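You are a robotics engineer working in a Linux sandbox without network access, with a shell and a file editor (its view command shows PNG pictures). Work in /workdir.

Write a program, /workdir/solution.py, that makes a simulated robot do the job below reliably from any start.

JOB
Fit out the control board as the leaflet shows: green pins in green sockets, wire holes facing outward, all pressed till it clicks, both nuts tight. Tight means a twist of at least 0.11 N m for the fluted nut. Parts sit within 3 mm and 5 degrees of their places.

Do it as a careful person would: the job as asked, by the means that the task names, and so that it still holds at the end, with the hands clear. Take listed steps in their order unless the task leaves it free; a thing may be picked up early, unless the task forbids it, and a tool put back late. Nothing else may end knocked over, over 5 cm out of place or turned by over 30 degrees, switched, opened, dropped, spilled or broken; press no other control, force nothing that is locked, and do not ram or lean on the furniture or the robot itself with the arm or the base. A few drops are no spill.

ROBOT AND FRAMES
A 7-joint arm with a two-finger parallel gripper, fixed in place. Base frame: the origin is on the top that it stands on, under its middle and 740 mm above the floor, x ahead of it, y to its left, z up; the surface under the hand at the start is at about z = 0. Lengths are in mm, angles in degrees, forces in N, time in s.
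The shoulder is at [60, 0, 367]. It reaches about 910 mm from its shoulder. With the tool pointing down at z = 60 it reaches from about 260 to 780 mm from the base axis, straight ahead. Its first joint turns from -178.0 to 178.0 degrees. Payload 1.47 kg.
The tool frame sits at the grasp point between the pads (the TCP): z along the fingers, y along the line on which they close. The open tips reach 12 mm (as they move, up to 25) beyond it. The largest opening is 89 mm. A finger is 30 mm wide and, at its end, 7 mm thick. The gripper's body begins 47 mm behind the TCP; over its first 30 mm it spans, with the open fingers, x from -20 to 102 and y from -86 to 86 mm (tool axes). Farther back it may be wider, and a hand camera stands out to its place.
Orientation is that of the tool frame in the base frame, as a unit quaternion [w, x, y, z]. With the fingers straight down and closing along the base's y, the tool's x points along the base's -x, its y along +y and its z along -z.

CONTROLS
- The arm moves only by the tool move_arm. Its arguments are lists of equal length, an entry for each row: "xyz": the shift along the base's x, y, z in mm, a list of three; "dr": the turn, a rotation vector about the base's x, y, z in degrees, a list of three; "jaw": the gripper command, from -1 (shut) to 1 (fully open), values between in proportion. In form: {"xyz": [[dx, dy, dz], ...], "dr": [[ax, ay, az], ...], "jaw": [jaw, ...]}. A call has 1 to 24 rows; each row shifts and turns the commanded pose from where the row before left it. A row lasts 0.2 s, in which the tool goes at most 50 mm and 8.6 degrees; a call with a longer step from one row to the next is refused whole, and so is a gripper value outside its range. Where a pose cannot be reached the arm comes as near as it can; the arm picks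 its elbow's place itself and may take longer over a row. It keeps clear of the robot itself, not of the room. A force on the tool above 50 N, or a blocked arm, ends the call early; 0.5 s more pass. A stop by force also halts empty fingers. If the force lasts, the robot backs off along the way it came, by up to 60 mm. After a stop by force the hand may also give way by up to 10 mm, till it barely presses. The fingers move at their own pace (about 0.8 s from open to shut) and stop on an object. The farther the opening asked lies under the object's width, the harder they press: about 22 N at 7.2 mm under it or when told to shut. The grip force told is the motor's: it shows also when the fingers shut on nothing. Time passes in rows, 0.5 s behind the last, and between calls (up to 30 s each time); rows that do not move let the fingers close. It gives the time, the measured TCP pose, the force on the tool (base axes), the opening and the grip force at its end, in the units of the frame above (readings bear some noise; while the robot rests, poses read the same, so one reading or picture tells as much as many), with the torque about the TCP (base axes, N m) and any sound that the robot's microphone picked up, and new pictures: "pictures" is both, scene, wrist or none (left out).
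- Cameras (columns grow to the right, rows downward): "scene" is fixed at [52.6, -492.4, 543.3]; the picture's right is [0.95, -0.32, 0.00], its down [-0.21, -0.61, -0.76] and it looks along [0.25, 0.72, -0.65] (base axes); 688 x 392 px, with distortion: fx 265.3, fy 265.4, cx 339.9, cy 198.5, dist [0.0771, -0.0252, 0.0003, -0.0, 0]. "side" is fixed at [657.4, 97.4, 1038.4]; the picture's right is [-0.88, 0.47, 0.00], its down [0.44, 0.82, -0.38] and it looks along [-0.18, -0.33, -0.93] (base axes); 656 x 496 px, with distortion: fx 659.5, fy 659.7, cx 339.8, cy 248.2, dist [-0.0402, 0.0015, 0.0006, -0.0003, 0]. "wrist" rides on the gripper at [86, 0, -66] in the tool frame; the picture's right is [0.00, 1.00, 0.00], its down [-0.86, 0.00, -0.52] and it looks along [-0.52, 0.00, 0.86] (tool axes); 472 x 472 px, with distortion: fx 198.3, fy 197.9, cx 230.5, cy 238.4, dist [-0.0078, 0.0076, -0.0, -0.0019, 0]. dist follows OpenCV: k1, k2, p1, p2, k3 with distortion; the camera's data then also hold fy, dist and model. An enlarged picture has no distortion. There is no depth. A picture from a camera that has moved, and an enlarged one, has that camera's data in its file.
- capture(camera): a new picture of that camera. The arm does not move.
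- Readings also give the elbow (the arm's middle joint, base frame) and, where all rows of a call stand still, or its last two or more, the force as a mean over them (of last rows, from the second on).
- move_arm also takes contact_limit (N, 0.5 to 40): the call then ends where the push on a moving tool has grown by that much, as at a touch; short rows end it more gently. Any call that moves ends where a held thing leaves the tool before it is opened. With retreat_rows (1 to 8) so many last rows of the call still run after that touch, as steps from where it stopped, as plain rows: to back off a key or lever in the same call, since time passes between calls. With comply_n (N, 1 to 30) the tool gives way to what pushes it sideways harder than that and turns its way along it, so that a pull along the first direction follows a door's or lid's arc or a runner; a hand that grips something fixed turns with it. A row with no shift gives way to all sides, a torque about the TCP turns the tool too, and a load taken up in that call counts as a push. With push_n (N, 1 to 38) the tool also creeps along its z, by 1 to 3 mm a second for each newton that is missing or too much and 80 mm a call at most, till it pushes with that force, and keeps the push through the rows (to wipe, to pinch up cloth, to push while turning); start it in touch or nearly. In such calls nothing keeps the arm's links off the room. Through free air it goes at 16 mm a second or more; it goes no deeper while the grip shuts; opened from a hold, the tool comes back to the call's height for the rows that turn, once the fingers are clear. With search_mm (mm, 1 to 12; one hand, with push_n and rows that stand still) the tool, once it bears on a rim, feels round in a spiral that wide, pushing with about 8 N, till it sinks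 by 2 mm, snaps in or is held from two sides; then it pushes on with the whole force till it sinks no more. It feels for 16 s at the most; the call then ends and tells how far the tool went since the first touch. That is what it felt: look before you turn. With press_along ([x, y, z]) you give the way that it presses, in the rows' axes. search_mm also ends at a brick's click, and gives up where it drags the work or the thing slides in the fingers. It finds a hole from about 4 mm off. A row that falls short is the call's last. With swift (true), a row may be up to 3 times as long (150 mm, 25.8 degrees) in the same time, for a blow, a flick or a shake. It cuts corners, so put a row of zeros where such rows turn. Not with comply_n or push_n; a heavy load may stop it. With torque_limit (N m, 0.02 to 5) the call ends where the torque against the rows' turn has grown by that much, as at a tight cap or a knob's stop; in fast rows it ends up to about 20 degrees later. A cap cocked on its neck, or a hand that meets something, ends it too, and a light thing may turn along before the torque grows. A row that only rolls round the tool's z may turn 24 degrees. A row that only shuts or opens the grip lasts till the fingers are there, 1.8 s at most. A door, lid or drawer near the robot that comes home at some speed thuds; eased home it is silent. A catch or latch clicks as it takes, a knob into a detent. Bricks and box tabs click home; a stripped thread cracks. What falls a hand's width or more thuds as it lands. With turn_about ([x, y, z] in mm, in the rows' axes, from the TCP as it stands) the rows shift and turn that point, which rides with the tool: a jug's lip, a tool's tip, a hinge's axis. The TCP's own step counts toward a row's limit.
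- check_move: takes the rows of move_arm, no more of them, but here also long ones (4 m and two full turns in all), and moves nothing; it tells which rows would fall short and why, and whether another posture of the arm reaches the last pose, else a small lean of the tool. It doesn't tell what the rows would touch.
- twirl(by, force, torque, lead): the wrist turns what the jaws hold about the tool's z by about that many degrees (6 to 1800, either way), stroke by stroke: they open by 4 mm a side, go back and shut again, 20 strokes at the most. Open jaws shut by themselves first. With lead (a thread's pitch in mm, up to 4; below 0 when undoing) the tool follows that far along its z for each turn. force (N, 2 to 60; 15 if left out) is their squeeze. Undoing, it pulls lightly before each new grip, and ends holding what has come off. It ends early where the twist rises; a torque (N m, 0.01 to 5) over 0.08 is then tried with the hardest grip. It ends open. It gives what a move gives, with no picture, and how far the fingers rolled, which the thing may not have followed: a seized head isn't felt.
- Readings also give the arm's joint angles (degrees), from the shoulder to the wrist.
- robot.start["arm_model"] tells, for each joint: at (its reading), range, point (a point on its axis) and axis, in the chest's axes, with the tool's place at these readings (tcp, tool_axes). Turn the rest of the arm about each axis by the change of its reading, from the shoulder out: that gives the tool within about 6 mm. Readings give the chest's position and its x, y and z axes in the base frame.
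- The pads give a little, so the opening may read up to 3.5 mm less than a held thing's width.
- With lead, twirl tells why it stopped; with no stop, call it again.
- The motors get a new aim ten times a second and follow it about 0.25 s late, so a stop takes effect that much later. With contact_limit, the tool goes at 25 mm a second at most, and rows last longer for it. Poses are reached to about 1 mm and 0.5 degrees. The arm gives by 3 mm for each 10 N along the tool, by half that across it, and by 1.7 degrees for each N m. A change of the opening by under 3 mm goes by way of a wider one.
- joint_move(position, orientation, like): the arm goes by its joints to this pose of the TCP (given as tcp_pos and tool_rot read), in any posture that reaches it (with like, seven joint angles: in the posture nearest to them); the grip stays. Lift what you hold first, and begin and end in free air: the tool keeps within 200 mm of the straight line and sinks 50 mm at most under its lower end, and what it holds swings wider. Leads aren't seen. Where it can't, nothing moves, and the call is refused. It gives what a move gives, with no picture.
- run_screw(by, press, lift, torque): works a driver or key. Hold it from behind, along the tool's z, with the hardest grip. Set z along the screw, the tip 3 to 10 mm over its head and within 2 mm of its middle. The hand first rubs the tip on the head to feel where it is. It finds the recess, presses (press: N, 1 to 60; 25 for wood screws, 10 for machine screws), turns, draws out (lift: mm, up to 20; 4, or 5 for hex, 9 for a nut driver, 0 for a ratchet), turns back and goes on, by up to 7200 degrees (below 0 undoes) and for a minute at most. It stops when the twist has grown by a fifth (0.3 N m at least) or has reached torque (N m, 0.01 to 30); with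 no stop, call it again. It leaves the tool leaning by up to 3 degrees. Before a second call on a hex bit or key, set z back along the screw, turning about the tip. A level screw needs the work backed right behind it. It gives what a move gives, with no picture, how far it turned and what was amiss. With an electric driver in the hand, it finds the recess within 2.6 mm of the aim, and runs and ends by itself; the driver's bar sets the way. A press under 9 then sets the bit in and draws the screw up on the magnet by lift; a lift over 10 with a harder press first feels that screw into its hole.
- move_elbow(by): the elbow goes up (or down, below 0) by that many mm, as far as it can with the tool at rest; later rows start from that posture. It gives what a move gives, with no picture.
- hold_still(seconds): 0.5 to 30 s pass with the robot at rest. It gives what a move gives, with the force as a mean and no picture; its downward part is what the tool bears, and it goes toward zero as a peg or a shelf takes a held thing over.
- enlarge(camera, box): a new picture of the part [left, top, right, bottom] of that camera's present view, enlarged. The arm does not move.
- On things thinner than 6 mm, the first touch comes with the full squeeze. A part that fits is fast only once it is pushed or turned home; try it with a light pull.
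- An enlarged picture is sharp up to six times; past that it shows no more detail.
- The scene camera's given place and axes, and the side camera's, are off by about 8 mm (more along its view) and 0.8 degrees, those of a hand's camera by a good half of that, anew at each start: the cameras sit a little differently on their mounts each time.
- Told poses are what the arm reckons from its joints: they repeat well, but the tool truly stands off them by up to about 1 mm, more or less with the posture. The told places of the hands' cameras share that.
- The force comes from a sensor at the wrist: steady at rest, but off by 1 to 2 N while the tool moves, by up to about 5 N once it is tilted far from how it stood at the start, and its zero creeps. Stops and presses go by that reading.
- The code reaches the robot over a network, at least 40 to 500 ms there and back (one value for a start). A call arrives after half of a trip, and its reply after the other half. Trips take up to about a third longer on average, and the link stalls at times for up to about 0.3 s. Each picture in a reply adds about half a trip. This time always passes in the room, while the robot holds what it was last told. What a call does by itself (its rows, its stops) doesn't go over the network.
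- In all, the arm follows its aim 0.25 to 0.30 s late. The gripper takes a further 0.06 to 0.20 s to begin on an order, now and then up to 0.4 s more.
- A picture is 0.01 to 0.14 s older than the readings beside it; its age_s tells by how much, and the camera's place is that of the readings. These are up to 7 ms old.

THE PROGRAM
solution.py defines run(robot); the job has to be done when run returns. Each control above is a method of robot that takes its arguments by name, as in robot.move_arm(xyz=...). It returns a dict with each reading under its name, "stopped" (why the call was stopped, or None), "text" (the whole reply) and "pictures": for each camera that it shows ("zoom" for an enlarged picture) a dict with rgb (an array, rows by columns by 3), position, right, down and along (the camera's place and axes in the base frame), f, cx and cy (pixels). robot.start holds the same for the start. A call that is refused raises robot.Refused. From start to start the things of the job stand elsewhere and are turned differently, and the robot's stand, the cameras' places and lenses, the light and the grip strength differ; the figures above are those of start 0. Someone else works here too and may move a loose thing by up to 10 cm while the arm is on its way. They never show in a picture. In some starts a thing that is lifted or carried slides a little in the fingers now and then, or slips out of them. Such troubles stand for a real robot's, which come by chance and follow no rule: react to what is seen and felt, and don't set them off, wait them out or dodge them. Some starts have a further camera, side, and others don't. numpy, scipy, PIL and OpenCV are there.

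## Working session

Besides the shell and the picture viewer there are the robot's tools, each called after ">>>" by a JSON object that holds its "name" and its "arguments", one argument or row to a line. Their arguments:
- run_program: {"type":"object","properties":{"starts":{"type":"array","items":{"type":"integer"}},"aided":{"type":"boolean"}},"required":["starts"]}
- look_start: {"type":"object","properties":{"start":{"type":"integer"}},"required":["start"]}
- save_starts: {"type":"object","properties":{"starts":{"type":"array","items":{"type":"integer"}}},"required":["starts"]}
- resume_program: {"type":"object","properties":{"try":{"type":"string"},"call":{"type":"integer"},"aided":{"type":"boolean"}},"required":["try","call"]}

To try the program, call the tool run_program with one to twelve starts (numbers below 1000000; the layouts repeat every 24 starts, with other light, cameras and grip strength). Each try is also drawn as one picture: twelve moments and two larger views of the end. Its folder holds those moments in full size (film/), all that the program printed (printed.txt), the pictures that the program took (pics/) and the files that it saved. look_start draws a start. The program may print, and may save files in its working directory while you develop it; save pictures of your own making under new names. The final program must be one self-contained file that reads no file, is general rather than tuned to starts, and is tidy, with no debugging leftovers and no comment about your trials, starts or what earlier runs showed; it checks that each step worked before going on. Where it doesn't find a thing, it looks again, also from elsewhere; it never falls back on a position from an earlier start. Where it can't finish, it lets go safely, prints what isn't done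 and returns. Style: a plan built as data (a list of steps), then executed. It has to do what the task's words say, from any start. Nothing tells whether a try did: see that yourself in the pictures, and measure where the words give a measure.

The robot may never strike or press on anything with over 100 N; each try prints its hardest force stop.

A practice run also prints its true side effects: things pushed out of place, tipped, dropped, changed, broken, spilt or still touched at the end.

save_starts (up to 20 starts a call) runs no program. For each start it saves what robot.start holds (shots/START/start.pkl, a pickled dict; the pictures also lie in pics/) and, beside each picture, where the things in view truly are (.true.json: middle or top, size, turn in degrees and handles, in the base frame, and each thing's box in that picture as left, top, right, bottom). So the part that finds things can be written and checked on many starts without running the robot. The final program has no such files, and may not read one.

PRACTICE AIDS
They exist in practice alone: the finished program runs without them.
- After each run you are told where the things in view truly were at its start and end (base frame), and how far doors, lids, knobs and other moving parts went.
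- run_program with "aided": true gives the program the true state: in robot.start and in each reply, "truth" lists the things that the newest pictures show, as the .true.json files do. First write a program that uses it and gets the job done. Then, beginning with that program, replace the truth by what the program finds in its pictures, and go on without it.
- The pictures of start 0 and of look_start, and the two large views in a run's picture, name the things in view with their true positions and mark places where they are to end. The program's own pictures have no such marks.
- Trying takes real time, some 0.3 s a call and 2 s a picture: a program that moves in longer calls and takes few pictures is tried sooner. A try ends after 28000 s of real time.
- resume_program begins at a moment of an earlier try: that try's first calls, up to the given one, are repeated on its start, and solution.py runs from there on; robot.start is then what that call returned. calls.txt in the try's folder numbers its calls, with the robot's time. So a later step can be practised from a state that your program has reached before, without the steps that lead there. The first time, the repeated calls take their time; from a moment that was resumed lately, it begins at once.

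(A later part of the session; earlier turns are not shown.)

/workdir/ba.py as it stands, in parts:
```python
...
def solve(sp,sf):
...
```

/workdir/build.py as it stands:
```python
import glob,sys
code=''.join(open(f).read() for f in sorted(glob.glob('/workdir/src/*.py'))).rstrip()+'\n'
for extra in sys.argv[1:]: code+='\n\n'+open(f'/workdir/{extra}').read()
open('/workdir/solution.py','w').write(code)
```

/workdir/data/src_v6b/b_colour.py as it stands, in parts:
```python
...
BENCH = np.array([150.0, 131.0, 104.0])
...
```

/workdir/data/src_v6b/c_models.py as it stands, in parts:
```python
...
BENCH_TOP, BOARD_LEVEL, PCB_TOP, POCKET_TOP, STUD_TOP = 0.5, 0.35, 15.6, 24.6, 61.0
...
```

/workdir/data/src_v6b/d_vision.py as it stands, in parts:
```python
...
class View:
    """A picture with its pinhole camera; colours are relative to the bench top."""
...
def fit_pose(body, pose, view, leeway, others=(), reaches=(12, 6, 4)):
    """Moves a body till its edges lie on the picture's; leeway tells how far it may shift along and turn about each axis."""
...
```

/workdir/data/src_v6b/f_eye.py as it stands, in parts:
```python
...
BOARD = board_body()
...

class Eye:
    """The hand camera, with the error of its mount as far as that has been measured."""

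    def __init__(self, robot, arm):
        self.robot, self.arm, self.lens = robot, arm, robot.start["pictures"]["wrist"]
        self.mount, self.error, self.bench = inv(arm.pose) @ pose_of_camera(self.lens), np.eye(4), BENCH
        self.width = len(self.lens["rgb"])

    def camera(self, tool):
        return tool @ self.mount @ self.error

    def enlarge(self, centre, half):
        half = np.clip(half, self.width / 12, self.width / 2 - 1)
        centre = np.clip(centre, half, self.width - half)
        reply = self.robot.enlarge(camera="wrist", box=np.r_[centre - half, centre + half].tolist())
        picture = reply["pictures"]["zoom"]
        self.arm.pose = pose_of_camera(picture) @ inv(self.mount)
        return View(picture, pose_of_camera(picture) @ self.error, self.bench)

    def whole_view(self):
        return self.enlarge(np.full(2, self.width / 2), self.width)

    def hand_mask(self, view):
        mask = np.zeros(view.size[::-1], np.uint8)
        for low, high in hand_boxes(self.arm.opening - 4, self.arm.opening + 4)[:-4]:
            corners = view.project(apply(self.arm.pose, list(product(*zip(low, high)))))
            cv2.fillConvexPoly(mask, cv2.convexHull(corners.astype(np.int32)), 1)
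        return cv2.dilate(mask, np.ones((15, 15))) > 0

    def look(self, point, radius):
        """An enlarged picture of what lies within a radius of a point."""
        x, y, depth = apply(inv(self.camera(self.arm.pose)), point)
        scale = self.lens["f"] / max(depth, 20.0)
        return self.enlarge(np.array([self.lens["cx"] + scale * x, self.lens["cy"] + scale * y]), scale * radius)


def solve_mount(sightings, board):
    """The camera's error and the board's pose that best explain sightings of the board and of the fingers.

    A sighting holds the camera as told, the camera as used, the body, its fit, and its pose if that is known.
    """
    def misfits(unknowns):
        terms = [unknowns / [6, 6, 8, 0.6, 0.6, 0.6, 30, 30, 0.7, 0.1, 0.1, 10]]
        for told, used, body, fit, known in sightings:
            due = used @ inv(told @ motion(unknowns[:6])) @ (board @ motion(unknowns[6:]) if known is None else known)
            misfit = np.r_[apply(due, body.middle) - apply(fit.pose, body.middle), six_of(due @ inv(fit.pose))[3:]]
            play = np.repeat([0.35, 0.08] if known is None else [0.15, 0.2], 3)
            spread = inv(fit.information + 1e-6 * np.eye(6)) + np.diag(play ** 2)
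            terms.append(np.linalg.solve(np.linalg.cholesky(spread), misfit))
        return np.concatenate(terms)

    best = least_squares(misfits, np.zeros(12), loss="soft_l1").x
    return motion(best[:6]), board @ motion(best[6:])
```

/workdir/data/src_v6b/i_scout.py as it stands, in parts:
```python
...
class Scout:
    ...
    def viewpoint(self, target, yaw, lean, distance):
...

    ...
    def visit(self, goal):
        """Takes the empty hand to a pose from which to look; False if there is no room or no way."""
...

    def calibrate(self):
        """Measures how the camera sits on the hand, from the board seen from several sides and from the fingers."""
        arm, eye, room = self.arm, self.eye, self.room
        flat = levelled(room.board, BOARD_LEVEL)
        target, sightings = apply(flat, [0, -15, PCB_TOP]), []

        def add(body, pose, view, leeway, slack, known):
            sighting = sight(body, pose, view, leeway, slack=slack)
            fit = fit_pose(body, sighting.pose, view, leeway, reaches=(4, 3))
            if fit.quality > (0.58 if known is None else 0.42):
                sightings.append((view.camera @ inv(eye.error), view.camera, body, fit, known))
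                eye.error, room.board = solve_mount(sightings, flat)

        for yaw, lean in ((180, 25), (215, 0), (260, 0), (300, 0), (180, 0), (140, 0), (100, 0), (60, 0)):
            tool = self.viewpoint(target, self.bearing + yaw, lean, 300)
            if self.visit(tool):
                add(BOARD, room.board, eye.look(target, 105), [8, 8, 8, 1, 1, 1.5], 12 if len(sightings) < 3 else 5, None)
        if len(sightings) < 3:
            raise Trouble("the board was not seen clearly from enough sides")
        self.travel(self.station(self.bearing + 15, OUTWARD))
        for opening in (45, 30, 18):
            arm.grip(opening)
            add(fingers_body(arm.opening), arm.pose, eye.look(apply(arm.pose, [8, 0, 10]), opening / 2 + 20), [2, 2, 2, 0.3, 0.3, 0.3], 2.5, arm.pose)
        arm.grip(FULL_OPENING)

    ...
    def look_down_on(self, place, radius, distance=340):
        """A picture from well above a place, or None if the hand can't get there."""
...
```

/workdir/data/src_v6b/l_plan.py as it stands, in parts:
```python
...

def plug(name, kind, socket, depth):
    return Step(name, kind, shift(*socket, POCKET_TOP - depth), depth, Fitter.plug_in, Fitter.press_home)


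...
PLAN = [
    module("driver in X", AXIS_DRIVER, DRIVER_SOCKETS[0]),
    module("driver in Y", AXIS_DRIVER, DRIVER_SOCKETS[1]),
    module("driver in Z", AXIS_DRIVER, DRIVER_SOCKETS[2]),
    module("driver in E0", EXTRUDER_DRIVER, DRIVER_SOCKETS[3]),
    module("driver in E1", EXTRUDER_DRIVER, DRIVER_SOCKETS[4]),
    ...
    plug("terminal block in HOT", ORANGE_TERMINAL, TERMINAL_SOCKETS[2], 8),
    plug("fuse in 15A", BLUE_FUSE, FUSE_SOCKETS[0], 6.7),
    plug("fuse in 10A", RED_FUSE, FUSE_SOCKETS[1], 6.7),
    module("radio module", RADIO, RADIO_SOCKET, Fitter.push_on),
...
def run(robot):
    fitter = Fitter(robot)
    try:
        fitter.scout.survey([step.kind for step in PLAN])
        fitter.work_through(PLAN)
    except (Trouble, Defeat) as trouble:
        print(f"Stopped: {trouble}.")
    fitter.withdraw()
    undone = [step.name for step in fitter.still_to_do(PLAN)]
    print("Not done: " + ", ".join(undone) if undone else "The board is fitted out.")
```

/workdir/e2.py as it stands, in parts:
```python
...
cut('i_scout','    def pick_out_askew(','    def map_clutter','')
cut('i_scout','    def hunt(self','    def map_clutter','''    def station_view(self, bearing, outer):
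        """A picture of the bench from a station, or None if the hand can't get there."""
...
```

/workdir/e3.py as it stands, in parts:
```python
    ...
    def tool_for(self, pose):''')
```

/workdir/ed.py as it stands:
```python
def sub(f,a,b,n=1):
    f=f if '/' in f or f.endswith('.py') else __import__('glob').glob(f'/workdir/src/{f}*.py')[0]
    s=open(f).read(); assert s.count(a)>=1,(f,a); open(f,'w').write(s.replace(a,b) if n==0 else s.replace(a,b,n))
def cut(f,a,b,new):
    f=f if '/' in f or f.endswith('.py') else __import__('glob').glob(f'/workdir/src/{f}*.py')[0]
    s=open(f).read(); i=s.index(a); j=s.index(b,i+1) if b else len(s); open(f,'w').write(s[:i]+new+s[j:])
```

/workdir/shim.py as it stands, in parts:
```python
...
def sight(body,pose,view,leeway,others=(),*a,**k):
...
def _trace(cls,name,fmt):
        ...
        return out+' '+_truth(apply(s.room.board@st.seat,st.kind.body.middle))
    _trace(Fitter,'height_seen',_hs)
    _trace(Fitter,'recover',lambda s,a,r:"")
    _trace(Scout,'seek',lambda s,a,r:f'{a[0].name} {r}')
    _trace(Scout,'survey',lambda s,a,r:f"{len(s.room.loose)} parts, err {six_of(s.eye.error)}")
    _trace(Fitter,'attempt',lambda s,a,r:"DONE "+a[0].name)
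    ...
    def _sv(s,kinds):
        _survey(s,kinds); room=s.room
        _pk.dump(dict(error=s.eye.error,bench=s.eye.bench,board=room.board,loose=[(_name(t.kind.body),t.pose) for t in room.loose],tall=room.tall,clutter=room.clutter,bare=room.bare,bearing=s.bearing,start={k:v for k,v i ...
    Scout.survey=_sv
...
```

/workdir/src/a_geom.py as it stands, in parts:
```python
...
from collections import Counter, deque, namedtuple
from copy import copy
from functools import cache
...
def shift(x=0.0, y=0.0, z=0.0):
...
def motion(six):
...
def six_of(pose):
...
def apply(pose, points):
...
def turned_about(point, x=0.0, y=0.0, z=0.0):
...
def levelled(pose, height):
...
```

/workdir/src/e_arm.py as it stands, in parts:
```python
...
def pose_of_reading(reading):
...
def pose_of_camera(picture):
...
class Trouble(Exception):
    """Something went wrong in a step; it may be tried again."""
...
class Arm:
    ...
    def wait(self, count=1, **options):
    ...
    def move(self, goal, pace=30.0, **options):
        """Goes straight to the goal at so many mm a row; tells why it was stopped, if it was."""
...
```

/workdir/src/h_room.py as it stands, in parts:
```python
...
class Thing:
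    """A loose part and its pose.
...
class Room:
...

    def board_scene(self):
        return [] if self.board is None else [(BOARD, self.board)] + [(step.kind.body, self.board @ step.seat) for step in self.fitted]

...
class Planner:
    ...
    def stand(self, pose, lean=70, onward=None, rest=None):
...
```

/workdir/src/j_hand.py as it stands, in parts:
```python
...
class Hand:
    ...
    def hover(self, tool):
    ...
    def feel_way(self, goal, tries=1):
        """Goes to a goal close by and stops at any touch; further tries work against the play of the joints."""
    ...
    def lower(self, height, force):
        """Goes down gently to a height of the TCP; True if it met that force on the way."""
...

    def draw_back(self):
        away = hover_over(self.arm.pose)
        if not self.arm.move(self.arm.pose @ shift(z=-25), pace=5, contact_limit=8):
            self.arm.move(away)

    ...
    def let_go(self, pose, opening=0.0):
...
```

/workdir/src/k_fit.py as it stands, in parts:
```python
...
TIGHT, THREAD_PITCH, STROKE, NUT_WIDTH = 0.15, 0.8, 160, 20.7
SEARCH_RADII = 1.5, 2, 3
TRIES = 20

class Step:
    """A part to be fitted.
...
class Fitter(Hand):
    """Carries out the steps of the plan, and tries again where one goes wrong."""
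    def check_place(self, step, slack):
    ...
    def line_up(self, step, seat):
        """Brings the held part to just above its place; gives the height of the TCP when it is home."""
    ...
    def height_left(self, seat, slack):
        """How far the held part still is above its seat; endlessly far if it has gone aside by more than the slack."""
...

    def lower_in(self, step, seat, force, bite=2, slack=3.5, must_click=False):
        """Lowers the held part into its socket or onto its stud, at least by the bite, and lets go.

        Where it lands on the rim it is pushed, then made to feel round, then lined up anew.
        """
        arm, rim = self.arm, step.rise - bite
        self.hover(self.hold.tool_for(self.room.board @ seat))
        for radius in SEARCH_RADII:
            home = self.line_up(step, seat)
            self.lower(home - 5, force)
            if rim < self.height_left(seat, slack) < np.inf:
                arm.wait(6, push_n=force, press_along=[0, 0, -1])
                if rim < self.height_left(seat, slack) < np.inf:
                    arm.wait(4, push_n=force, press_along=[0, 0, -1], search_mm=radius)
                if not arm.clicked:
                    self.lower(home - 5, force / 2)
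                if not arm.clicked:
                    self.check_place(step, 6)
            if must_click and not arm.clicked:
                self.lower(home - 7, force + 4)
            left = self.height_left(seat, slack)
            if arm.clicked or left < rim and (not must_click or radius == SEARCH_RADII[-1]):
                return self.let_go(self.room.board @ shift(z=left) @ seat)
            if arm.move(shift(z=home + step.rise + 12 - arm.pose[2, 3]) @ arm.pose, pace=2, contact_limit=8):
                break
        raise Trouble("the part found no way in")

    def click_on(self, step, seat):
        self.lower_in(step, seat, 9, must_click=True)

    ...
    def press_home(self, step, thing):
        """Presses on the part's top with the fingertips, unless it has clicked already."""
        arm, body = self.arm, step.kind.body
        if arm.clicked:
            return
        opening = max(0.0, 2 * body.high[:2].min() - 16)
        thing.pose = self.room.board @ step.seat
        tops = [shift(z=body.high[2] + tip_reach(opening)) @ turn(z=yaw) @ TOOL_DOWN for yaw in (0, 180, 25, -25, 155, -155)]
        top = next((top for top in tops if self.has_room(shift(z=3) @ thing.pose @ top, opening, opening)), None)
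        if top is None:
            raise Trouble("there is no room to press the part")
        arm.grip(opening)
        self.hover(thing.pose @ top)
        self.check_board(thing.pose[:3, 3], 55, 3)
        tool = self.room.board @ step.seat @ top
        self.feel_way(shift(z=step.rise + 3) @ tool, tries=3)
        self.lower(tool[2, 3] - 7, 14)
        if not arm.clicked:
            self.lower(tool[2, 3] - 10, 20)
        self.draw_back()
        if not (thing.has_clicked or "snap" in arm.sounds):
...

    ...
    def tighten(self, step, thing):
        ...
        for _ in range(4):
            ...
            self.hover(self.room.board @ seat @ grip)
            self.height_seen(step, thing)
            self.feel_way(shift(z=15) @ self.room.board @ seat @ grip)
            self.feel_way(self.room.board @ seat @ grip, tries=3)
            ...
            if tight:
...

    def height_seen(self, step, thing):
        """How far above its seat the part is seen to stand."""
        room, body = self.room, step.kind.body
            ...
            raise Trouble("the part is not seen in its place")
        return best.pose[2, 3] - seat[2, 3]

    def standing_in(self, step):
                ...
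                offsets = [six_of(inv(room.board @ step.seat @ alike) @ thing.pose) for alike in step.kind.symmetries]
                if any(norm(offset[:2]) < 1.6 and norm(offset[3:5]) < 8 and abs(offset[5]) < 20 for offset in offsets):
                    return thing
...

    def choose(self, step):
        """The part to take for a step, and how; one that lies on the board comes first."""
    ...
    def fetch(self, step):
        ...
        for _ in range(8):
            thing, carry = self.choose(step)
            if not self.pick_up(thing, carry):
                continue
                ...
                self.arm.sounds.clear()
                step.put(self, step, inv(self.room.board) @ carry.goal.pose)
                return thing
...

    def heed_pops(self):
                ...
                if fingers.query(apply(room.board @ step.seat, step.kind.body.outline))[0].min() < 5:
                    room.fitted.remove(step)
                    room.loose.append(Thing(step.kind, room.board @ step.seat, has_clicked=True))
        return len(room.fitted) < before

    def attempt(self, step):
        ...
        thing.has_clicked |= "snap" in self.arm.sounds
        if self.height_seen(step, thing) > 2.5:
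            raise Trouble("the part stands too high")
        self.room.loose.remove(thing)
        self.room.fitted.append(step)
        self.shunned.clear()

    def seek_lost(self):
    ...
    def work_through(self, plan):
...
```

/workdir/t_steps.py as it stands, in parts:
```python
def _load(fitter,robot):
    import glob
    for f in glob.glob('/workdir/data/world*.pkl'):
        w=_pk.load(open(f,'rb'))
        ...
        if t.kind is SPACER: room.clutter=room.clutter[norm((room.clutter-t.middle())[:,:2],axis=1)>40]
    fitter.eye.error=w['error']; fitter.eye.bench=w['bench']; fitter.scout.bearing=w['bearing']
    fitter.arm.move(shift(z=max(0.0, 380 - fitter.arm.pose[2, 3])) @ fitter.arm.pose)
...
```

```bash
cd /workdir && cp -r src data/src_v61 && cat > tmp/e.py <<'EOF'
import sys; sys.path.insert(0,'/workdir')
from ed import *
# --- eye
cut('f_eye','class Eye:','    def whole_view','''class Eye:
    """The hand camera.

    mount: its pose on the tool, as told. error: how it truly sits, against that.
    drift: the small shift and turn by which its told poses differ from the arm's readings, wherever the hand is.
    records: the tool's pose as read and the camera's as told, for each picture.
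    """

    def __init__(self, robot, arm):
        self.robot, self.arm, self.lens = robot, arm, robot.start["pictures"]["wrist"]
        self.mount, self.error, self.drift = inv(arm.pose) @ pose_of_camera(self.lens), np.eye(4), np.zeros(6)
        self.width, self.bench, self.records = len(self.lens["rgb"]), BENCH, [(arm.pose, pose_of_camera(self.lens))]

    def camera(self, tool):
        return tool @ self.mount @ self.error

    def without_drift(self, told):
        return shift(*-self.drift[:3]) @ turned_about(told[:3, 3], *-self.drift[3:]) @ told

    def tie_to_arm(self):
        """Finds the mount and the drift that make the camera's told poses agree best with the arm's readings."""
        slopes, gaps = [0.15 * np.eye(3, 6)], [np.zeros((3, 2))]
        for tool, told in self.records:
            due = tool @ self.mount
            slopes.append(np.c_[np.eye(3), due[:3, :3]])
            gaps.append(np.c_[(told - due)[:3, 3], six_of(told @ inv(due))[3:]])
        drift, change = np.split(np.linalg.lstsq(np.vstack(slopes), np.vstack(gaps), rcond=None)[0], 2)
        self.drift, self.mount = drift.T.ravel(), self.mount @ motion(change.T.ravel())

    def learn_error(self, sightings, board):
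        """Finds the error, and gives the board's pose, that best explain fits of the board; each comes with its camera as told and as used."""
        def misfits(unknowns):
            terms = [unknowns / [6, 6, 8, 0.6, 0.6, 0.6, 30, 30, 0.35, 0.1, 0.1, 10]]
            for told, used, fit in sightings:
                due = used @ inv(self.without_drift(told) @ motion(unknowns[:6])) @ board @ motion(unknowns[6:])
                misfit = np.r_[apply(due, BOARD.middle) - apply(fit.pose, BOARD.middle), six_of(due @ inv(fit.pose))[3:]]
                spread = inv(fit.information + 1e-6 * np.eye(6)) + np.diag(np.repeat([0.35, 0.08], 3) ** 2)
                terms.append(np.linalg.solve(np.linalg.cholesky(spread), misfit))
            return np.concatenate(terms)

        self.tie_to_arm()
        best = least_squares(misfits, np.zeros(12), loss="soft_l1").x
        self.error = motion(best[:6])
        return board @ motion(best[6:])

    def enlarge(self, centre, half):
        half = np.clip(half, self.width / 12, self.width / 2 - 1)
        centre = np.clip(centre, half, self.width - half)
        picture = self.robot.enlarge(camera="wrist", box=np.r_[centre - half, centre + half].tolist())["pictures"]["zoom"]
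        self.records.append((pose_of_reading(self.arm.reading), pose_of_camera(picture)))
        self.arm.pose = self.without_drift(pose_of_camera(picture)) @ inv(self.mount)
        return View(picture, self.camera(self.arm.pose), self.bench)

''')
cut('f_eye','def solve_mount',None,'')
cut('i_scout','    def calibrate','    def station_view','''    def calibrate(self):
        """Measures how the camera sits on the hand, from the board seen from several sides."""
        eye, room = self.eye, self.room
        flat = levelled(room.board, BOARD_LEVEL)
        target, sightings, leeway = apply(flat, [0, -15, PCB_TOP]), [], [8, 8, 8, 1, 1, 1.5]
        for yaw, lean in ((180, 25), (215, 0), (260, 0), (300, 0), (180, 0), (140, 0), (100, 0), (60, 0)):
            if self.visit(self.viewpoint(target, self.bearing + yaw, lean, 300)):
                view = eye.look(target, 105)
                sighting = sight(BOARD, room.board, view, leeway, slack=12 if len(sightings) < 3 else 5)
                fit = fit_pose(BOARD, sighting.pose, view, leeway, reaches=(4, 3))
                if fit.quality > 0.58:
                    sightings.append((eye.records[-1][1], view.camera, fit))
                    room.board = eye.learn_error(sightings, flat)
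        if len(sightings) < 3:
            raise Trouble("the board was not seen clearly from enough sides")

''')
# --- fitting
sub('k_fit','SEARCH_RADII = 1.5, 2, 3\nTRIES = 20','SEARCH_RADII, SLOT_STEPS = (1.5, 2, 3), (0, 1.2, -1.2, 0)\nSNUG, ROUGHLY_HOME, TRIES = 1.0, 2.5, 20')
cut('k_fit','    def lower_in','    def click_on','''    def lift_off(self, step, home):
        """Takes the held part off its socket or stud again; False if it sticks."""
        return not self.arm.move(shift(z=home + step.rise + 12 - self.arm.pose[2, 3]) @ self.arm.pose, pace=2, contact_limit=8)

    def lower_in(self, step, seat, force, bite=2, slack=3.5, must_click=False):
        """Lowers the held part into its socket or onto its stud, at least by the bite, and lets go.

        Where it lands on the rim it is pushed, then made to feel round, then lined up anew.
        One that must click, and gets all the way down without, has gone beside its socket.
        """
        arm, rim = self.arm, step.rise - bite
        self.hover(self.hold.tool_for(self.room.board @ seat))
        for radius in SEARCH_RADII:
            home = self.line_up(step, seat)
            self.lower(home - 5, force)
            if rim < self.height_left(seat, slack) < np.inf:
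                self.push(force)
                if rim < self.height_left(seat, slack) < np.inf:
                    self.push(force, search_mm=radius)
                if not arm.clicked:
                    self.lower(home - 5, force / 2)
                if not arm.clicked:
                    self.check_place(step, 6)
            if must_click and not arm.clicked:
                self.push(force + 5)
            left = self.height_left(seat, slack)
            if arm.clicked or left < rim and (not must_click or radius == SEARCH_RADII[-1] and left > 1.2):
                return self.let_go(self.room.board @ shift(z=left) @ seat)
            if not self.lift_off(step, home):
                break
        raise Trouble("the part found no way in")

    def slot_in(self, step, seat):
        """Lowers a fuse's blades into their slot and lets go; where they meet the rim, it is tried a little to either side."""
        self.hover(self.hold.tool_for(self.room.board @ seat))
        for aside in SLOT_STEPS:
            home = self.line_up(step, shift(x=aside) @ seat)
            self.lower(home - 5, 4)
            if self.height_left(seat, 3) < step.rise - 0.7 and not self.arm.clicked:
                self.push(8)
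            left = self.height_left(seat, 3)
            if self.arm.clicked or 1.5 < left < step.rise - 1.4:
                return self.let_go(self.room.board @ shift(z=left) @ seat)
            if not self.lift_off(step, home):
                break
        raise Trouble("the fuse found no way in")

''')
cut('k_fit','        self.feel_way(shift(z=step.rise + 3) @ tool, tries=3)','        self.draw_back()','''        for force in (14, 24):
            self.feel_way(shift(z=step.rise + 3) @ tool, tries=3)
            self.lower(tool[2, 3] - 3 - 0.3 * force, force)
            if arm.clicked:
                break
''')
sub('k_fit','            self.height_seen(step, thing)\n','            self.gap_seen(step, thing)\n')
sub('k_fit','''    def height_seen(self, step, thing):
        """How far above its seat the part is seen to stand."""''','''    def gap_seen(self, step, thing):
        """How far above or beside its place the part's top is seen to be."""''')
sub('k_fit','        return best.pose[2, 3] - seat[2, 3]\n','''        gap = (best.pose - seat) @ [0, 0, body.high[2], 1]
        return max(gap[2], norm(gap[:2]))
''')
sub('k_fit','''                if any(norm(offset[:2]) < 1.6 and norm(offset[3:5]) < 8 and abs(offset[5]) < 20 for offset in offsets):''','''                aside, tilt = (3, 15) if thing.has_clicked else (1.6, 8)
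                if any(norm(offset[:2]) < aside and norm(offset[3:5]) < tilt and abs(offset[5]) < 20 for offset in offsets):''')
sub('k_fit','''            thing, carry = self.choose(step)
            if not''','''            (thing, carry), board = self.choose(step), self.room.board
            if not''')
sub('k_fit','step.put(self, step, inv(self.room.board) @ carry.goal.pose)','step.put(self, step, inv(board) @ carry.goal.pose)')
sub('k_fit','''                    room.fitted.remove(step)
                    room.loose.append(Thing(step.kind, room.board @ step.seat, has_clicked=True))
''','''                    room.doubt(step)
''')
sub('k_fit','''        if self.height_seen(step, thing) > 2.5:
            raise Trouble("the part stands too high")
        self.room.loose.remove(thing)
        self.room.fitted.append(step)
        self.shunned.clear()
''','''        if self.gap_seen(step, thing) > (SNUG if thing.has_clicked and thing.tries < 2 else ROUGHLY_HOME):
            raise Trouble("the part does not sit home")
        self.room.accept(step, thing)
        self.shunned.clear()

    def look_over(self, steps):
        """Looks once more at fitted parts; one that has been pushed up or over since counts as loose again."""
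        for step in steps:
            if self.scout.look_down_on((self.room.board @ step.seat)[:3, 3], 60, 200):
                thing = self.room.doubt(step)
                with suppress(Trouble):
                    if self.gap_seen(step, thing) < SNUG:
                        self.room.accept(step, thing)
''')
sub('a_geom','from copy import copy','from contextlib import suppress\nfrom copy import copy')
sub('h_room','''    def board_scene(self):''','''    def accept(self, step, thing):
        self.loose.remove(thing)
        self.fitted.append(step)

    def doubt(self, step):
        """Counts a step's clicked part as loose again, and gives it."""
        self.fitted.remove(step)
        self.loose.append(Thing(step.kind, self.board @ step.seat, has_clicked=True))
        return self.loose[-1]

    def board_scene(self):''')
sub('j_hand','''    def draw_back(self):''','''    def push(self, force, **options):
        self.arm.wait(6, push_n=force, press_along=[0, 0, -1], **options)

    def draw_back(self):''')
sub('l_plan','''def plug(name, kind, socket, depth):
    return Step(name, kind, shift(*socket, POCKET_TOP - depth), depth, Fitter.plug_in, Fitter.press_home)
''','''def plug(name, kind, socket, depth, put=Fitter.plug_in):
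    return Step(name, kind, shift(*socket, POCKET_TOP - depth), depth, put, Fitter.press_home)
''')
sub('l_plan','FUSE_SOCKETS[0], 6.7)','FUSE_SOCKETS[0], 6.7, Fitter.slot_in)')
sub('l_plan','FUSE_SOCKETS[1], 6.7)','FUSE_SOCKETS[1], 6.7, Fitter.slot_in)')
sub('l_plan','''        fitter.work_through(PLAN)
''','''        fitter.work_through(PLAN)
        fitter.look_over([step for step in PLAN if step.put in (Fitter.plug_in, Fitter.slot_in)])
        fitter.work_through(PLAN)
''')
sub('/workdir/shim.py',"_trace(Fitter,'height_seen',_hs)","_trace(Fitter,'gap_seen',_hs)")
sub('/workdir/shim.py',"dict(error=s.eye.error,","dict(error=s.eye.error,drift=s.eye.drift,mount=s.eye.mount,records=s.eye.records,")
sub('/workdir/shim.py','err {six_of(s.eye.error)}"','err {six_of(s.eye.error)} drift {s.eye.drift}"')
sub('/workdir/shim.py',"fitter.eye.error=w['error'];","fitter.eye.error=w['error']; fitter.eye.drift=w['drift']; fitter.eye.mount=w['mount'];") if "fitter.eye.error=w['error'];" in open('/workdir/shim.py').read() else sub('/workdir/t_steps.py',"fitter.eye.error=w['error'];","fitter.eye.error=w['error']; fitter.eye.drift=w['drift']; fitter.eye.mount=w['mount'];")
EOF
python3 tmp/e.py && tail -5 src/f_eye.py | cat -A | tail -6; sed -n 1,200p src/dx_find.py
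```

```text
        x, y, depth = apply(inv(self.camera(self.arm.pose)), point)$
        scale = self.lens["f"] / max(depth, 20.0)$
        return self.enlarge(np.array([self.lens["cx"] + scale * x, self.lens["cy"] + scale * y]), scale * radius)$
$
$
def shows_own_colour(colour, normal):
    """White and metal take on the colour of what is round them, unless they face upward."""
    return (normal[:, 2] > 0.6) | ~np.isin(colour, [COLOUR_NAMES.index("white"), COLOUR_NAMES.index("metal")])


def agreement(body, pose, view, others=()):
    """How well the picture's colours bear out the body at this pose, and over what area in mm²."""
    corners = view.project(apply(pose, body.points))
    low, high = np.maximum(corners.min(0), 0), np.minimum(corners.max(0), view.size - 1)
    if (high - low < 4).any():
        return -1.0, 0.0
    step = (high - low).max() / 64
    pixels = np.mgrid[low[0]:high[0]:step, low[1]:high[1]:step].reshape(2, -1).T
    depth, colour, normal, index = cast([(body, pose)] + list(others), view, pixels)
    own = (index == 0) & shows_own_colour(colour, normal)
    if own.sum() < 20:
        return -1.0, 0.0
    evidence = colour_evidence(view.sample(pixels[None, own])[0])
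    return evidence[np.arange(own.sum()), colour[own]].mean(), ((step * depth[own] / view.f) ** 2).sum()


def slide_by_colour(body, poses, view, within):
    """Slides each pose over the bench to where the colours suit it best; the best come first."""
    middle = apply(poses[0], body.middle)
    scale = view.f / view.depth(middle)
    cells, spare = 20, int(np.ceil(within / body.radius * 18))
    step, centre = body.radius * scale / 18, view.project(middle)
    wide = centre + step * np.mgrid[-cells - spare:cells + spare + 1, -cells - spare:cells + spare + 1].T
    evidence = colour_evidence(view.sample(wide, step / 2)) * view.shows(wide, 0)[..., None]
    window = wide[spare:-spare, spare:-spare].reshape(-1, 2)
    ranked = []
    for pose in poses:
        _, colour, normal, index = cast([(body, pose)], view, window)
        own, score = (index == 0) & shows_own_colour(colour, normal), np.zeros((2 * spare + 1,) * 2, np.float32)
        for k in np.unique(colour[own]):
            stencil = (own & (colour == k)).astype(np.float32).reshape(2 * cells + 1, -1)
            score += cv2.matchTemplate(np.ascontiguousarray(evidence[..., k]), stencil, cv2.TM_CCORR)
        _, best, _, place = cv2.minMaxLoc(score)
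        ends = view.on_level(centre + step * np.array([[spare, spare], place]) - step * spare, middle[2])
        ranked.append((best, shift(*(ends[1] - ends[0])) @ pose))
    return [pose for _, pose in sorted(ranked, key=lambda entry: -entry[0])]


class Sighting(namedtuple("Sighting", "pose quality agreement area")):
    """A fitted pose, with how well the edges and the colours bear it out."""

    def merit(self):
        return self.quality + 0.3 * self.agreement

    def support(self):
        return max(self.agreement, 0) * self.area * (0.3 + self.quality)

    def is_convincing(self):
        return self.merit() > 0.6 and self.agreement > 0.12


def sight(body, pose, view, leeway, others=(), slack=2.5):
    """Fits a body whose edges are expected within so many mm, and rates the result."""
    reach = int(np.clip(slack * view.f / view.depth(apply(pose, body.middle)), 5, 60))
    reaches = [r for r in (reach, reach // 2, reach // 4) if r > 4] + [4]
    fit = fit_pose(body, pose, view, leeway, others, reaches)
    return Sighting(fit.pose, fit.quality, *agreement(body, fit.pose, view, others))


def unlike(poses, count):
    """The first so many poses that are turned well away from each other."""
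    chosen = []
    for pose in poses:
        if len(chosen) < count and all(norm(six_of(inv(other) @ pose)[3:]) > 25 for other in chosen):
            chosen.append(pose)
    return chosen


def search(body, rests, view, near, within, others=(), sag=0.5):
    """Finds a body that lies in one of its resting poses, turned any way, near a place on the bench."""
    trials = [shift(*near[:2]) @ turn(z=yaw) @ rest for rest in rests for yaw in range(0, 360, 15)]
    sightings = []
    for lead in unlike(slide_by_colour(body, trials, view, within), 2 + len(rests)):
        finer = [turned_about(apply(lead, body.middle), z=angle) @ lead for angle in (-9, -6, -3, 0, 3, 6, 9)]
        pose = slide_by_colour(body, finer, view, body.radius / 6)[0]
        sightings.append(sight(body, pose, view, [5, 5, sag, 0.5, 0.5, 8], others, body.radius / 25 + 1.5))
    return max(sightings, key=Sighting.support)


def painted_over(view, scene):
    """The view with the bench's colour in place of all that the scene explains."""
    _, colour, _, index = cast(scene, view, np.mgrid[0:view.size[0]:2.0, 0:view.size[1]:2.0].T.reshape(-1, 2))
    due = np.where(index < 0, 0, colour).reshape(-1, (view.size[0] + 1) // 2)
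    evidence, plain = colour_evidence(view.image), copy(view)
    plain.image = view.image.copy()
    for k in np.unique(due[due > 0]):
        near = cv2.resize(cv2.dilate((due == k).astype(np.uint8), np.ones((5, 5))), view.size.tolist()) > 0
        plain.image[near & (evidence[..., k] > evidence.max(-1) - 0.25)] = np.exp(COLOUR_MEANS[0])
    return plain


def relief(scene, low, high, spacing):
    """A grid of points on the top of the scene or the bench, between two corners."""
    grid, source = np.mgrid[low[0]:high[0]:spacing, low[1]:high[1]:spacing, 0:1][..., 0].transpose(1, 2, 0), low + 1e5 * UP
    depth = trace(scene, source, grid.reshape(-1, 3) - source)[0].reshape(grid.shape[:2])
    return grid + np.maximum(source[2] * (1 - depth), BENCH_TOP)[..., None] * UP


def settled(body, pose, view, scene):
    """Moves a body along the line of sight till it rests on the scene or the bench."""
    ray = view.camera[:3, 3] - apply(pose, body.middle)
    ray, points = ray / ray[2], apply(pose, thinned(body.outline, 2.5))
    rises = BENCH_TOP - points[:, 2].min() + np.arange(0, 75, 0.5)
    points = points + rises[:, None, None] * ray
    low = points.min((0, 1)) - 2
    heights = ndimage.minimum_filter(relief(scene, low, points.max((0, 1)) + 2, 1.0)[..., 2], 3)
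    sunk = heights[tuple(np.rint(points - low).astype(int).T[:2])].T > points[..., 2] + 0.3
    return shift(*rises[sunk.sum(1).argmin()] * ray) @ pose


def search_askew(body, view, near, within, scene):
    """Finds a body that lies any way near a point, on or against the things of a scene."""
    downs = [apply(turn(z=137.5 * k), [np.sqrt(1 - z * z), 0, z]) for k, z in enumerate(np.linspace(-1, 1, 70))]
    trials = [shift(*near) @ turn(z=yaw) @ facing_down(down) @ shift(*-body.middle) for down in downs for yaw in range(0, 360, 20)]
    sightings = []
    for pose in unlike(slide_by_colour(body, trials, painted_over(view, scene), within), 24):
        for leeway in ([3, 3, 0.5, 12, 12, 12], [2, 2, 0.3, 4, 4, 4]):
            sighting = sight(body, settled(body, pose, view, scene), view, leeway, scene)
            pose = sighting.pose
        sightings.append(sighting)
    return max(sightings, key=Sighting.support)


Marks = namedtuple("Marks", "points normals")


def edge_marks(body, pose, view, fingers, scene):
    """Those edges of a held body that show clearly, away from the fingers and from edges behind; in the fingers' frame."""
    edges = visible_edges(body, pose, [fingers], view)
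    if not len(edges.points):
        return Marks(edges.points, edges.normals)
    found, strength = edge_peaks(edge_response(view, edges, 6), np.zeros(len(edges.points)), 3.0)
    pixels, depth = edges.pixels + found[:, None] * edges.normals, view.depth(apply(pose, edges.points))
    clear = np.all([cast([(body, pose), fingers], view, pixels + [aside, 0])[3] != 1 for aside in (-7, 7)], axis=0)
    clear &= np.equal(*[cast(scene, view, pixels + aside * edges.normals)[1] for aside in (-9, 9)]) & (strength > 0.5)
    points = apply(inv(fingers[1]), view.camera[:3, 3] + view.rays(pixels) * depth[:, None])
    return Marks(points[clear], edges.normals[clear])


def slide_of(marks, view, tool):
    """The shift between the pads that lays the marks best on the picture's edges, and how much better than none.

    Weight and pressing both act along the vertical, so that a level shift needs more evidence.
    """
    logs = np.log(view.image) @ SHADE_BLIND.astype(np.float32)
    ray = (marks.points.mean(0) - apply(inv(tool), view.camera[:3, 3])) * [1, 0, 1]
    ways = np.array([np.cross(ray, [0, 1, 0]), ray]) / norm(ray)

    def merits(image, slides):
        pixels = view.project(apply(tool, marks.points + slides[:, None]))
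        sides = [cv2.remap(image, (pixels + k * marks.normals).astype(np.float32), None, cv2.INTER_LINEAR, borderMode=cv2.BORDER_REPLICATE)
                 for k in (-6, -2, 2, 6)]
        steps = norm(np.diff(sides, axis=0), axis=-1)
        peaks = np.maximum(steps[1] - 0.25 * (steps[0] + steps[2]), 0)
        return (peaks / (peaks + 0.08)).mean(1) - 0.004 * norm(slides, axis=1) - 0.025 * norm(slides @ tool[:2, :3].T, axis=1)

    best = np.zeros(3)
    for blur, across, along in ((2.0, np.linspace(-7.2, 7.2, 49), np.linspace(-6, 6, 13)), (1.0, np.linspace(-0.5, 0.5, 13), np.linspace(-1.8, 1.8, 13))):
        image, slides = cv2.GaussianBlur(logs, (0, 0), blur), best + np.array(list(product(across, along))) @ ways
        best = slides[merits(image, slides).argmax()]
    return shift(*best), np.diff(merits(image, np.array([np.zeros(3), best])))[0]
```

```bash
cd /workdir && python3 build.py shim.py && cd tmp && python3 -c "
import sys; sys.path.insert(0,'/workdir'); import solution; print('ok')" && python3 -m pyflakes ../solution.py 2>&1 | head
```

```text
ok
python3.13: No module named pyflakes
```

>>> {"name": "run_program", "arguments": {
  "starts": [26,28,32,29],
  "aided": true
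}}

```text
start 26: the program ran to its end; ended at 1601 s after 970 calls; force stops 0; side effects: none; picture: runs/030_start26/film.png
truly, at the start (base frame, mm): control board middle [278.0, 411.0, 31.0], turned -83.0 degrees; tall spacer middle [341.0, 698.0, 16.0], turned -126.0 degrees; tall spacer middle [344.0, 631.0, 16.0], turned 167.0 degrees; fan bracket middle [345.0, 235.0, 7.0], turned -2.0 degrees; axis driver middle [320.0, 753.0, 11.0], turned -112.0 degrees; axis driver middle [76.0, 521.0, 11.0], turned -86.0 degrees; axis driver middle [403.0, 553.0, 11.0], turned -44.0 degrees; extruder driver middle [315.0, 586.0, 11.0], turned 72.0 degrees; extruder driver middle [138.0, 585.0, 11.0], turned 111.0 degrees; radio module middle [190.0, 746.0, 7.0], turned 136.0 degrees; terminal block middle [292.0, 102.0, 12.0], turned -44.0 degrees; terminal block middle [65.0, 220.0, 12.0], turned -89.0 degrees; terminal block middle [272.0, 183.0, 12.0], turned 70.0 degrees; flat fuse middle [140.0, 503.0, 3.0], turned -97.0 degrees; flat fuse middle [102.0, 282.0, 3.0], turned 163.0 degrees; fluted nut middle [377.0, 67.0, 6.0], turned -72.0 degrees
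truly, at the end (base frame, mm): control board middle [278.0, 409.0, 31.0], turned -83.0 degrees; tall spacer middle [278.0, 329.0, 32.0], turned -141.0 degrees; tall spacer middle [258.0, 488.0, 32.0], turned -148.0 degrees; fan bracket middle [268.0, 409.0, 54.0], turned 97.0 degrees; axis driver middle [268.0, 408.0, 29.0], turned -83.0 degrees; axis driver middle [261.0, 462.0, 29.0], turned -83.0 degrees; axis driver middle [265.0, 435.0, 29.0], turned -83.0 degrees; extruder driver middle [275.0, 355.0, 29.0], turned -83.0 degrees; extruder driver middle [272.0, 381.0, 29.0], turned -82.0 degrees; radio module middle [227.0, 332.0, 25.0], turned -83.0 degrees; terminal block middle [208.0, 475.0, 28.0], turned -82.0 degrees; terminal block middle [212.0, 445.0, 28.0], turned -83.0 degrees; terminal block middle [216.0, 415.0, 28.0], turned -82.0 degrees; flat fuse middle [220.0, 386.0, 28.0], turned 97.0 degrees; flat fuse middle [223.0, 362.0, 28.0], turned 97.0 degrees; fluted nut middle [278.0, 329.0, 61.0], turned -105.0 degrees
The board is fitted out.
real 1121 s

start 28: the program ran to its end; ended at 1699 s after 973 calls; force stops 0; side effects: none; picture: runs/030_start28/film.png
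truly, at the start (base frame, mm): control board middle [450.0, -263.0, 31.0], turned 180.0 degrees; tall spacer middle [522.0, -92.0, 16.0], turned 18.0 degrees; tall spacer middle [661.0, -312.0, 16.0], turned -108.0 degrees; fan bracket middle [303.0, -291.0, 7.0], turned -89.0 degrees; axis driver middle [542.0, -138.0, 11.0], turned 53.0 degrees; axis driver middle [619.0, -255.0, 11.0], turned 81.0 degrees; axis driver middle [461.0, -384.0, 11.0], turned 25.0 degrees; extruder driver middle [689.0, -181.0, 11.0], turned -78.0 degrees; extruder driver middle [624.0, -364.0, 11.0], turned -35.0 degrees; radio module middle [760.0, -198.0, 7.0], turned 105.0 degrees; terminal block middle [415.0, -112.0, 12.0], turned 104.0 degrees; terminal block middle [569.0, -101.0, 12.0], turned -28.0 degrees; terminal block middle [248.0, -103.0, 12.0], turned -6.0 degrees; flat fuse middle [478.0, -91.0, 3.0], turned -108.0 degrees; flat fuse middle [347.0, -112.0, 3.0], turned 67.0 degrees; fluted nut middle [217.0, -260.0, 6.0], turned -113.0 degrees
truly, at the end (base frame, mm): control board middle [449.0, -263.0, 31.0], turned -180.0 degrees; tall spacer middle [529.0, -253.0, 32.0], turned 23.0 degrees; tall spacer middle [370.0, -253.0, 32.0], turned -80.0 degrees; fan bracket middle [450.0, -253.0, 54.0], turned 0.0 degrees; axis driver middle [503.0, -253.0, 29.0], turned 180.0 degrees; axis driver middle [476.0, -253.0, 29.0], turned -180.0 degrees; axis driver middle [449.0, -253.0, 29.0], turned -180.0 degrees; extruder driver middle [422.0, -253.0, 29.0], turned -180.0 degrees; extruder driver middle [395.0, -253.0, 29.0], turned 180.0 degrees; radio module middle [379.0, -202.0, 25.0], turned -180.0 degrees; terminal block middle [493.0, -202.0, 28.0], turned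 180.0 degrees; terminal block middle [523.0, -202.0, 28.0], turned -180.0 degrees; terminal block middle [463.0, -202.0, 28.0], turned 180.0 degrees; flat fuse middle [433.0, -202.0, 28.0], turned 0.0 degrees; flat fuse middle [409.0, -202.0, 28.0], turned 0.0 degrees; fluted nut middle [529.0, -253.0, 61.0], turned -133.0 degrees
The board is fitted out.
real 1166 s

start 32: the program ran to its end; ended at 1837 s after 939 calls; force stops 0; side effects: none; picture: runs/030_start32/film.png
truly, at the start (base frame, mm): control board middle [513.0, -300.0, 31.0], turned 174.0 degrees; tall spacer middle [744.0, -369.0, 16.0], turned -163.0 degrees; tall spacer middle [830.0, -212.0, 16.0], turned 87.0 degrees; fan bracket middle [353.0, -327.0, 7.0], turned -92.0 degrees; axis driver middle [697.0, -230.0, 11.0], turned -52.0 degrees; axis driver middle [522.0, -72.0, 11.0], turned 119.0 degrees; axis driver middle [672.0, -363.0, 11.0], turned -159.0 degrees; extruder driver middle [480.0, -147.0, 11.0], turned -173.0 degrees; extruder driver middle [592.0, -141.0, 11.0], turned -85.0 degrees; radio module middle [688.0, -189.0, 7.0], turned -93.0 degrees; terminal block middle [417.0, -431.0, 12.0], turned 132.0 degrees; terminal block middle [216.0, -269.0, 12.0], turned -128.0 degrees; terminal block middle [169.0, -279.0, 12.0], turned -125.0 degrees; flat fuse middle [468.0, -80.0, 3.0], turned -1.0 degrees; flat fuse middle [345.0, -150.0, 3.0], turned 22.0 degrees; fluted nut middle [207.0, -326.0, 6.0], turned -38.0 degrees
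truly, at the end (base frame, mm): control board middle [513.0, -299.0, 31.0], turned 174.0 degrees; tall spacer middle [594.0, -298.0, 32.0], turned 11.0 degrees; tall spacer middle [435.0, -281.0, 32.0], turned 78.0 degrees; fan bracket middle [514.0, -289.0, 54.0], turned -6.0 degrees; axis driver middle [541.0, -292.0, 29.0], turned 174.0 degrees; axis driver middle [568.0, -295.0, 29.0], turned 174.0 degrees; axis driver middle [514.0, -289.0, 29.0], turned 174.0 degrees; extruder driver middle [460.0, -284.0, 29.0], turned 174.0 degrees; extruder driver middle [487.0, -287.0, 29.0], turned 174.0 degrees; radio module middle [450.0, -232.0, 25.0], turned 174.0 degrees; terminal block middle [593.0, -246.0, 28.0], turned 174.0 degrees; terminal block middle [563.0, -243.0, 28.0], turned 174.0 degrees; terminal block middle [533.0, -240.0, 28.0], turned 175.0 degrees; flat fuse middle [503.0, -237.0, 28.0], turned -7.0 degrees; flat fuse middle [479.0, -235.0, 28.0], turned -7.0 degrees; fluted nut middle [593.0, -298.0, 61.0], turned -56.0 degrees
The board is fitted out.
real 1196 s

start 29: the program ran to its end; ended at 2043 s after 1139 calls; force stops 0; side effects: none; picture: runs/030_start29/film.png
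truly, at the start (base frame, mm): control board middle [461.0, -259.0, 31.0], turned 179.0 degrees; tall spacer middle [671.0, -25.0, 16.0], turned -158.0 degrees; tall spacer middle [639.0, -364.0, 16.0], turned 37.0 degrees; fan bracket middle [285.0, -295.0, 7.0], turned -92.0 degrees; axis driver middle [646.0, -317.0, 11.0], turned 75.0 degrees; axis driver middle [552.0, -53.0, 11.0], turned 141.0 degrees; axis driver middle [675.0, -198.0, 11.0], turned 42.0 degrees; extruder driver middle [742.0, -64.0, 11.0], turned 129.0 degrees; extruder driver middle [599.0, -330.0, 11.0], turned 135.0 degrees; radio module middle [499.0, -120.0, 7.0], turned -88.0 degrees; terminal block middle [376.0, -97.0, 12.0], turned -110.0 degrees; terminal block middle [566.0, -143.0, 12.0], turned 131.0 degrees; terminal block middle [425.0, -121.0, 12.0], turned 20.0 degrees; flat fuse middle [239.0, -57.0, 3.0], turned 100.0 degrees; flat fuse middle [332.0, -213.0, 3.0], turned 26.0 degrees; fluted nut middle [448.0, -40.0, 6.0], turned 87.0 degrees
truly, at the end (base frame, mm): control board middle [461.0, -259.0, 31.0], turned 179.0 degrees; tall spacer middle [671.0, -25.0, 16.0], turned -158.0 degrees; tall spacer middle [639.0, -364.0, 16.0], turned 37.0 degrees; fan bracket middle [285.0, -295.0, 7.0], turned -92.0 degrees; axis driver middle [461.0, -249.0, 29.0], turned 179.0 degrees; axis driver middle [515.0, -250.0, 29.0], turned 179.0 degrees; axis driver middle [488.0, -250.0, 29.0], turned 179.0 degrees; extruder driver middle [407.0, -249.0, 29.0], turned 179.0 degrees; extruder driver middle [434.0, -249.0, 29.0], turned 179.0 degrees; radio module middle [395.0, -194.0, 33.0], turned 174.0 degrees; terminal block middle [506.0, -199.0, 28.0], turned 179.0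 degrees; terminal block middle [536.0, -199.0, 28.0], turned 180.0 degrees; terminal block middle [476.0, -199.0, 28.0], turned 179.0 degrees; flat fuse middle [446.0, -199.0, 28.0], turned -1.0 degrees; flat fuse middle [422.0, -198.0, 27.0], turned -1.0 degrees; fluted nut middle [448.0, -40.0, 6.0], turned 87.0 degrees
driver in Z: the axis driver is not where it was expected
driver in E1: no clear way was found
fuse in 10A: the hand was stopped: stopped in row 4: the held thing left the tool; the commanded pose is now the measured one
radio module: the radio module has slipped out of the fingers
Stopped: no radio module was found.
Not done: radio module, first spacer, second spacer, fan bracket, first nut, second nut, fan
real 1689 s
```

```bash
cd /workdir; python3 t_ins.py 030_start26 030_start28 030_start32 030_start29; grep -h "survey" runs/030*/log.txt; grep -n "TROUBLE\|DONE\|heard': '[^s]" runs/030_start29/log.txt | cut -c1-200
```

```text
030_start26  D X | c9@0.6*snap; D Y | c9@0.2*snap; D Z | c9@0.1*snap; D E0 | c9@0.3*snap; D E1 | c9@0.0*snap; T IN | c9@4.3 c14*snap; T BED | c9@4.3 c14*snap; T HOT | c9@0.4*snap; F 15A | c14*snap; F 10A | c14*snap; radio module | c14*snap; first spacer | c5@-0.1; second spacer | c5@45.7; fan bracket | c5@-0.2; first nut |; second nut |; fan | c9@0.2*snap
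030_start28  D X | c9@0.2*snap; D Y | c9@0.2*snap; D Z | c9@0.3*snap; D E0 | c9@0.4*snap; D E1 | c9@0.3*snap; T IN | c9@2.4 c14*snap; T BED | c9@1.6 c14*snap; T HOT | c9@3.6 c14*snap; F 15A | c14*snap; F 10A | c14*snap; radio module | c14*snap; first spacer | c5@0.3; second spacer | c5@45.4; fan bracket | c5@0.3; first nut |; second nut |; fan | c9@0.2*snap
030_start32  D X | c9@0.2*snap; D Y | c9@0.5*snap; D Z | c9@0.5*snap; D E0 | c9@0.5*snap; D E1 | c9@-0.1*snap; T IN | c9@4.8 c14*snap; T BED | c9@0.9*snap; T HOT | c9@0.0 c14*snap; F 15A |*snap; F 10A | c14*snap; radio module | c14*snap; first spacer | c5@-1.4; second spacer | c5@0.5; fan bracket | c5@0.3; first nut |; second nut |; fan | c9@-0.2*snap
030_start29  D X | c9@0.4*snap; D Y | c9@0.6*snap; D Z !! | c9@0.3*snap; D E0 | c9@0.5*snap; D E1 !! | c9@0.3*snap; T IN | c9@1.4 c14*snap; T BED | c9@1.5 c14*snap; T HOT | c9@1.8 c14*snap; F 15A | c14*snap; F 10A !! | c14*snap
[192] -- survey 17 parts, err [ 1.92 -3.73  1.48 -0.52  0.29 -0.09] drift [-0.5   0.24  0.3  -0.09  0.03 -0.07] 154s
[212] -- survey 17 parts, err [ 0.21 -1.49 -6.1  -0.23  0.25 -0.44] drift [-0.    0.86  0.49  0.04  0.05 -0.06] 173s
[175] -- survey 17 parts, err [ 0.39  0.67 -2.79 -0.12 -0.02 -0.07] drift [ 0.63  0.27  0.43 -0.07  0.02 -0.01] 140s
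[175] -- survey 17 parts, err [-0.16  0.03  1.4   0.36  0.62  0.13] drift [ 0.15  0.73  0.4   0.05  0.02 -0.04] 153s
181:[203] -- attempt DONE driver in X 30s
220:[230] -- attempt DONE driver in Y 28s
232:[236] !! look_again TROUBLE the axis driver is not where it was expected
233:[236] !! attempt TROUBLE the axis driver is not where it was expected
290:[278] -- attempt DONE driver in Z 29s
331:[307] -- attempt DONE driver in E0 31s
337:[308] !! attempt TROUBLE no clear way was found
387:[345] -- attempt DONE driver in E1 30s
443:[387] -- attempt DONE terminal block in IN 43s
498:[428] -- attempt DONE terminal block in BED 37s
554:[470] -- attempt DONE terminal block in HOT 36s
662:[553] -- attempt DONE fuse in 15A 74s
690:[572] !! set_down TROUBLE the hand was stopped: stopped in row 4: the held thing left the tool; the commanded pose is now the measured one
691:[572] !! attempt TROUBLE the hand was stopped: stopped in row 4: the held thing left the tool; the commanded pose is now the measured one
847:[690] -- attempt DONE fuse in 10A 97s
875:[709] !! check_hold TROUBLE the radio module has slipped out of the fingers
876:[709] !! line_up TROUBLE the radio module has slipped out of the fingers
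877:[709] !! attempt TROUBLE the radio module has slipped out of the fingers
```

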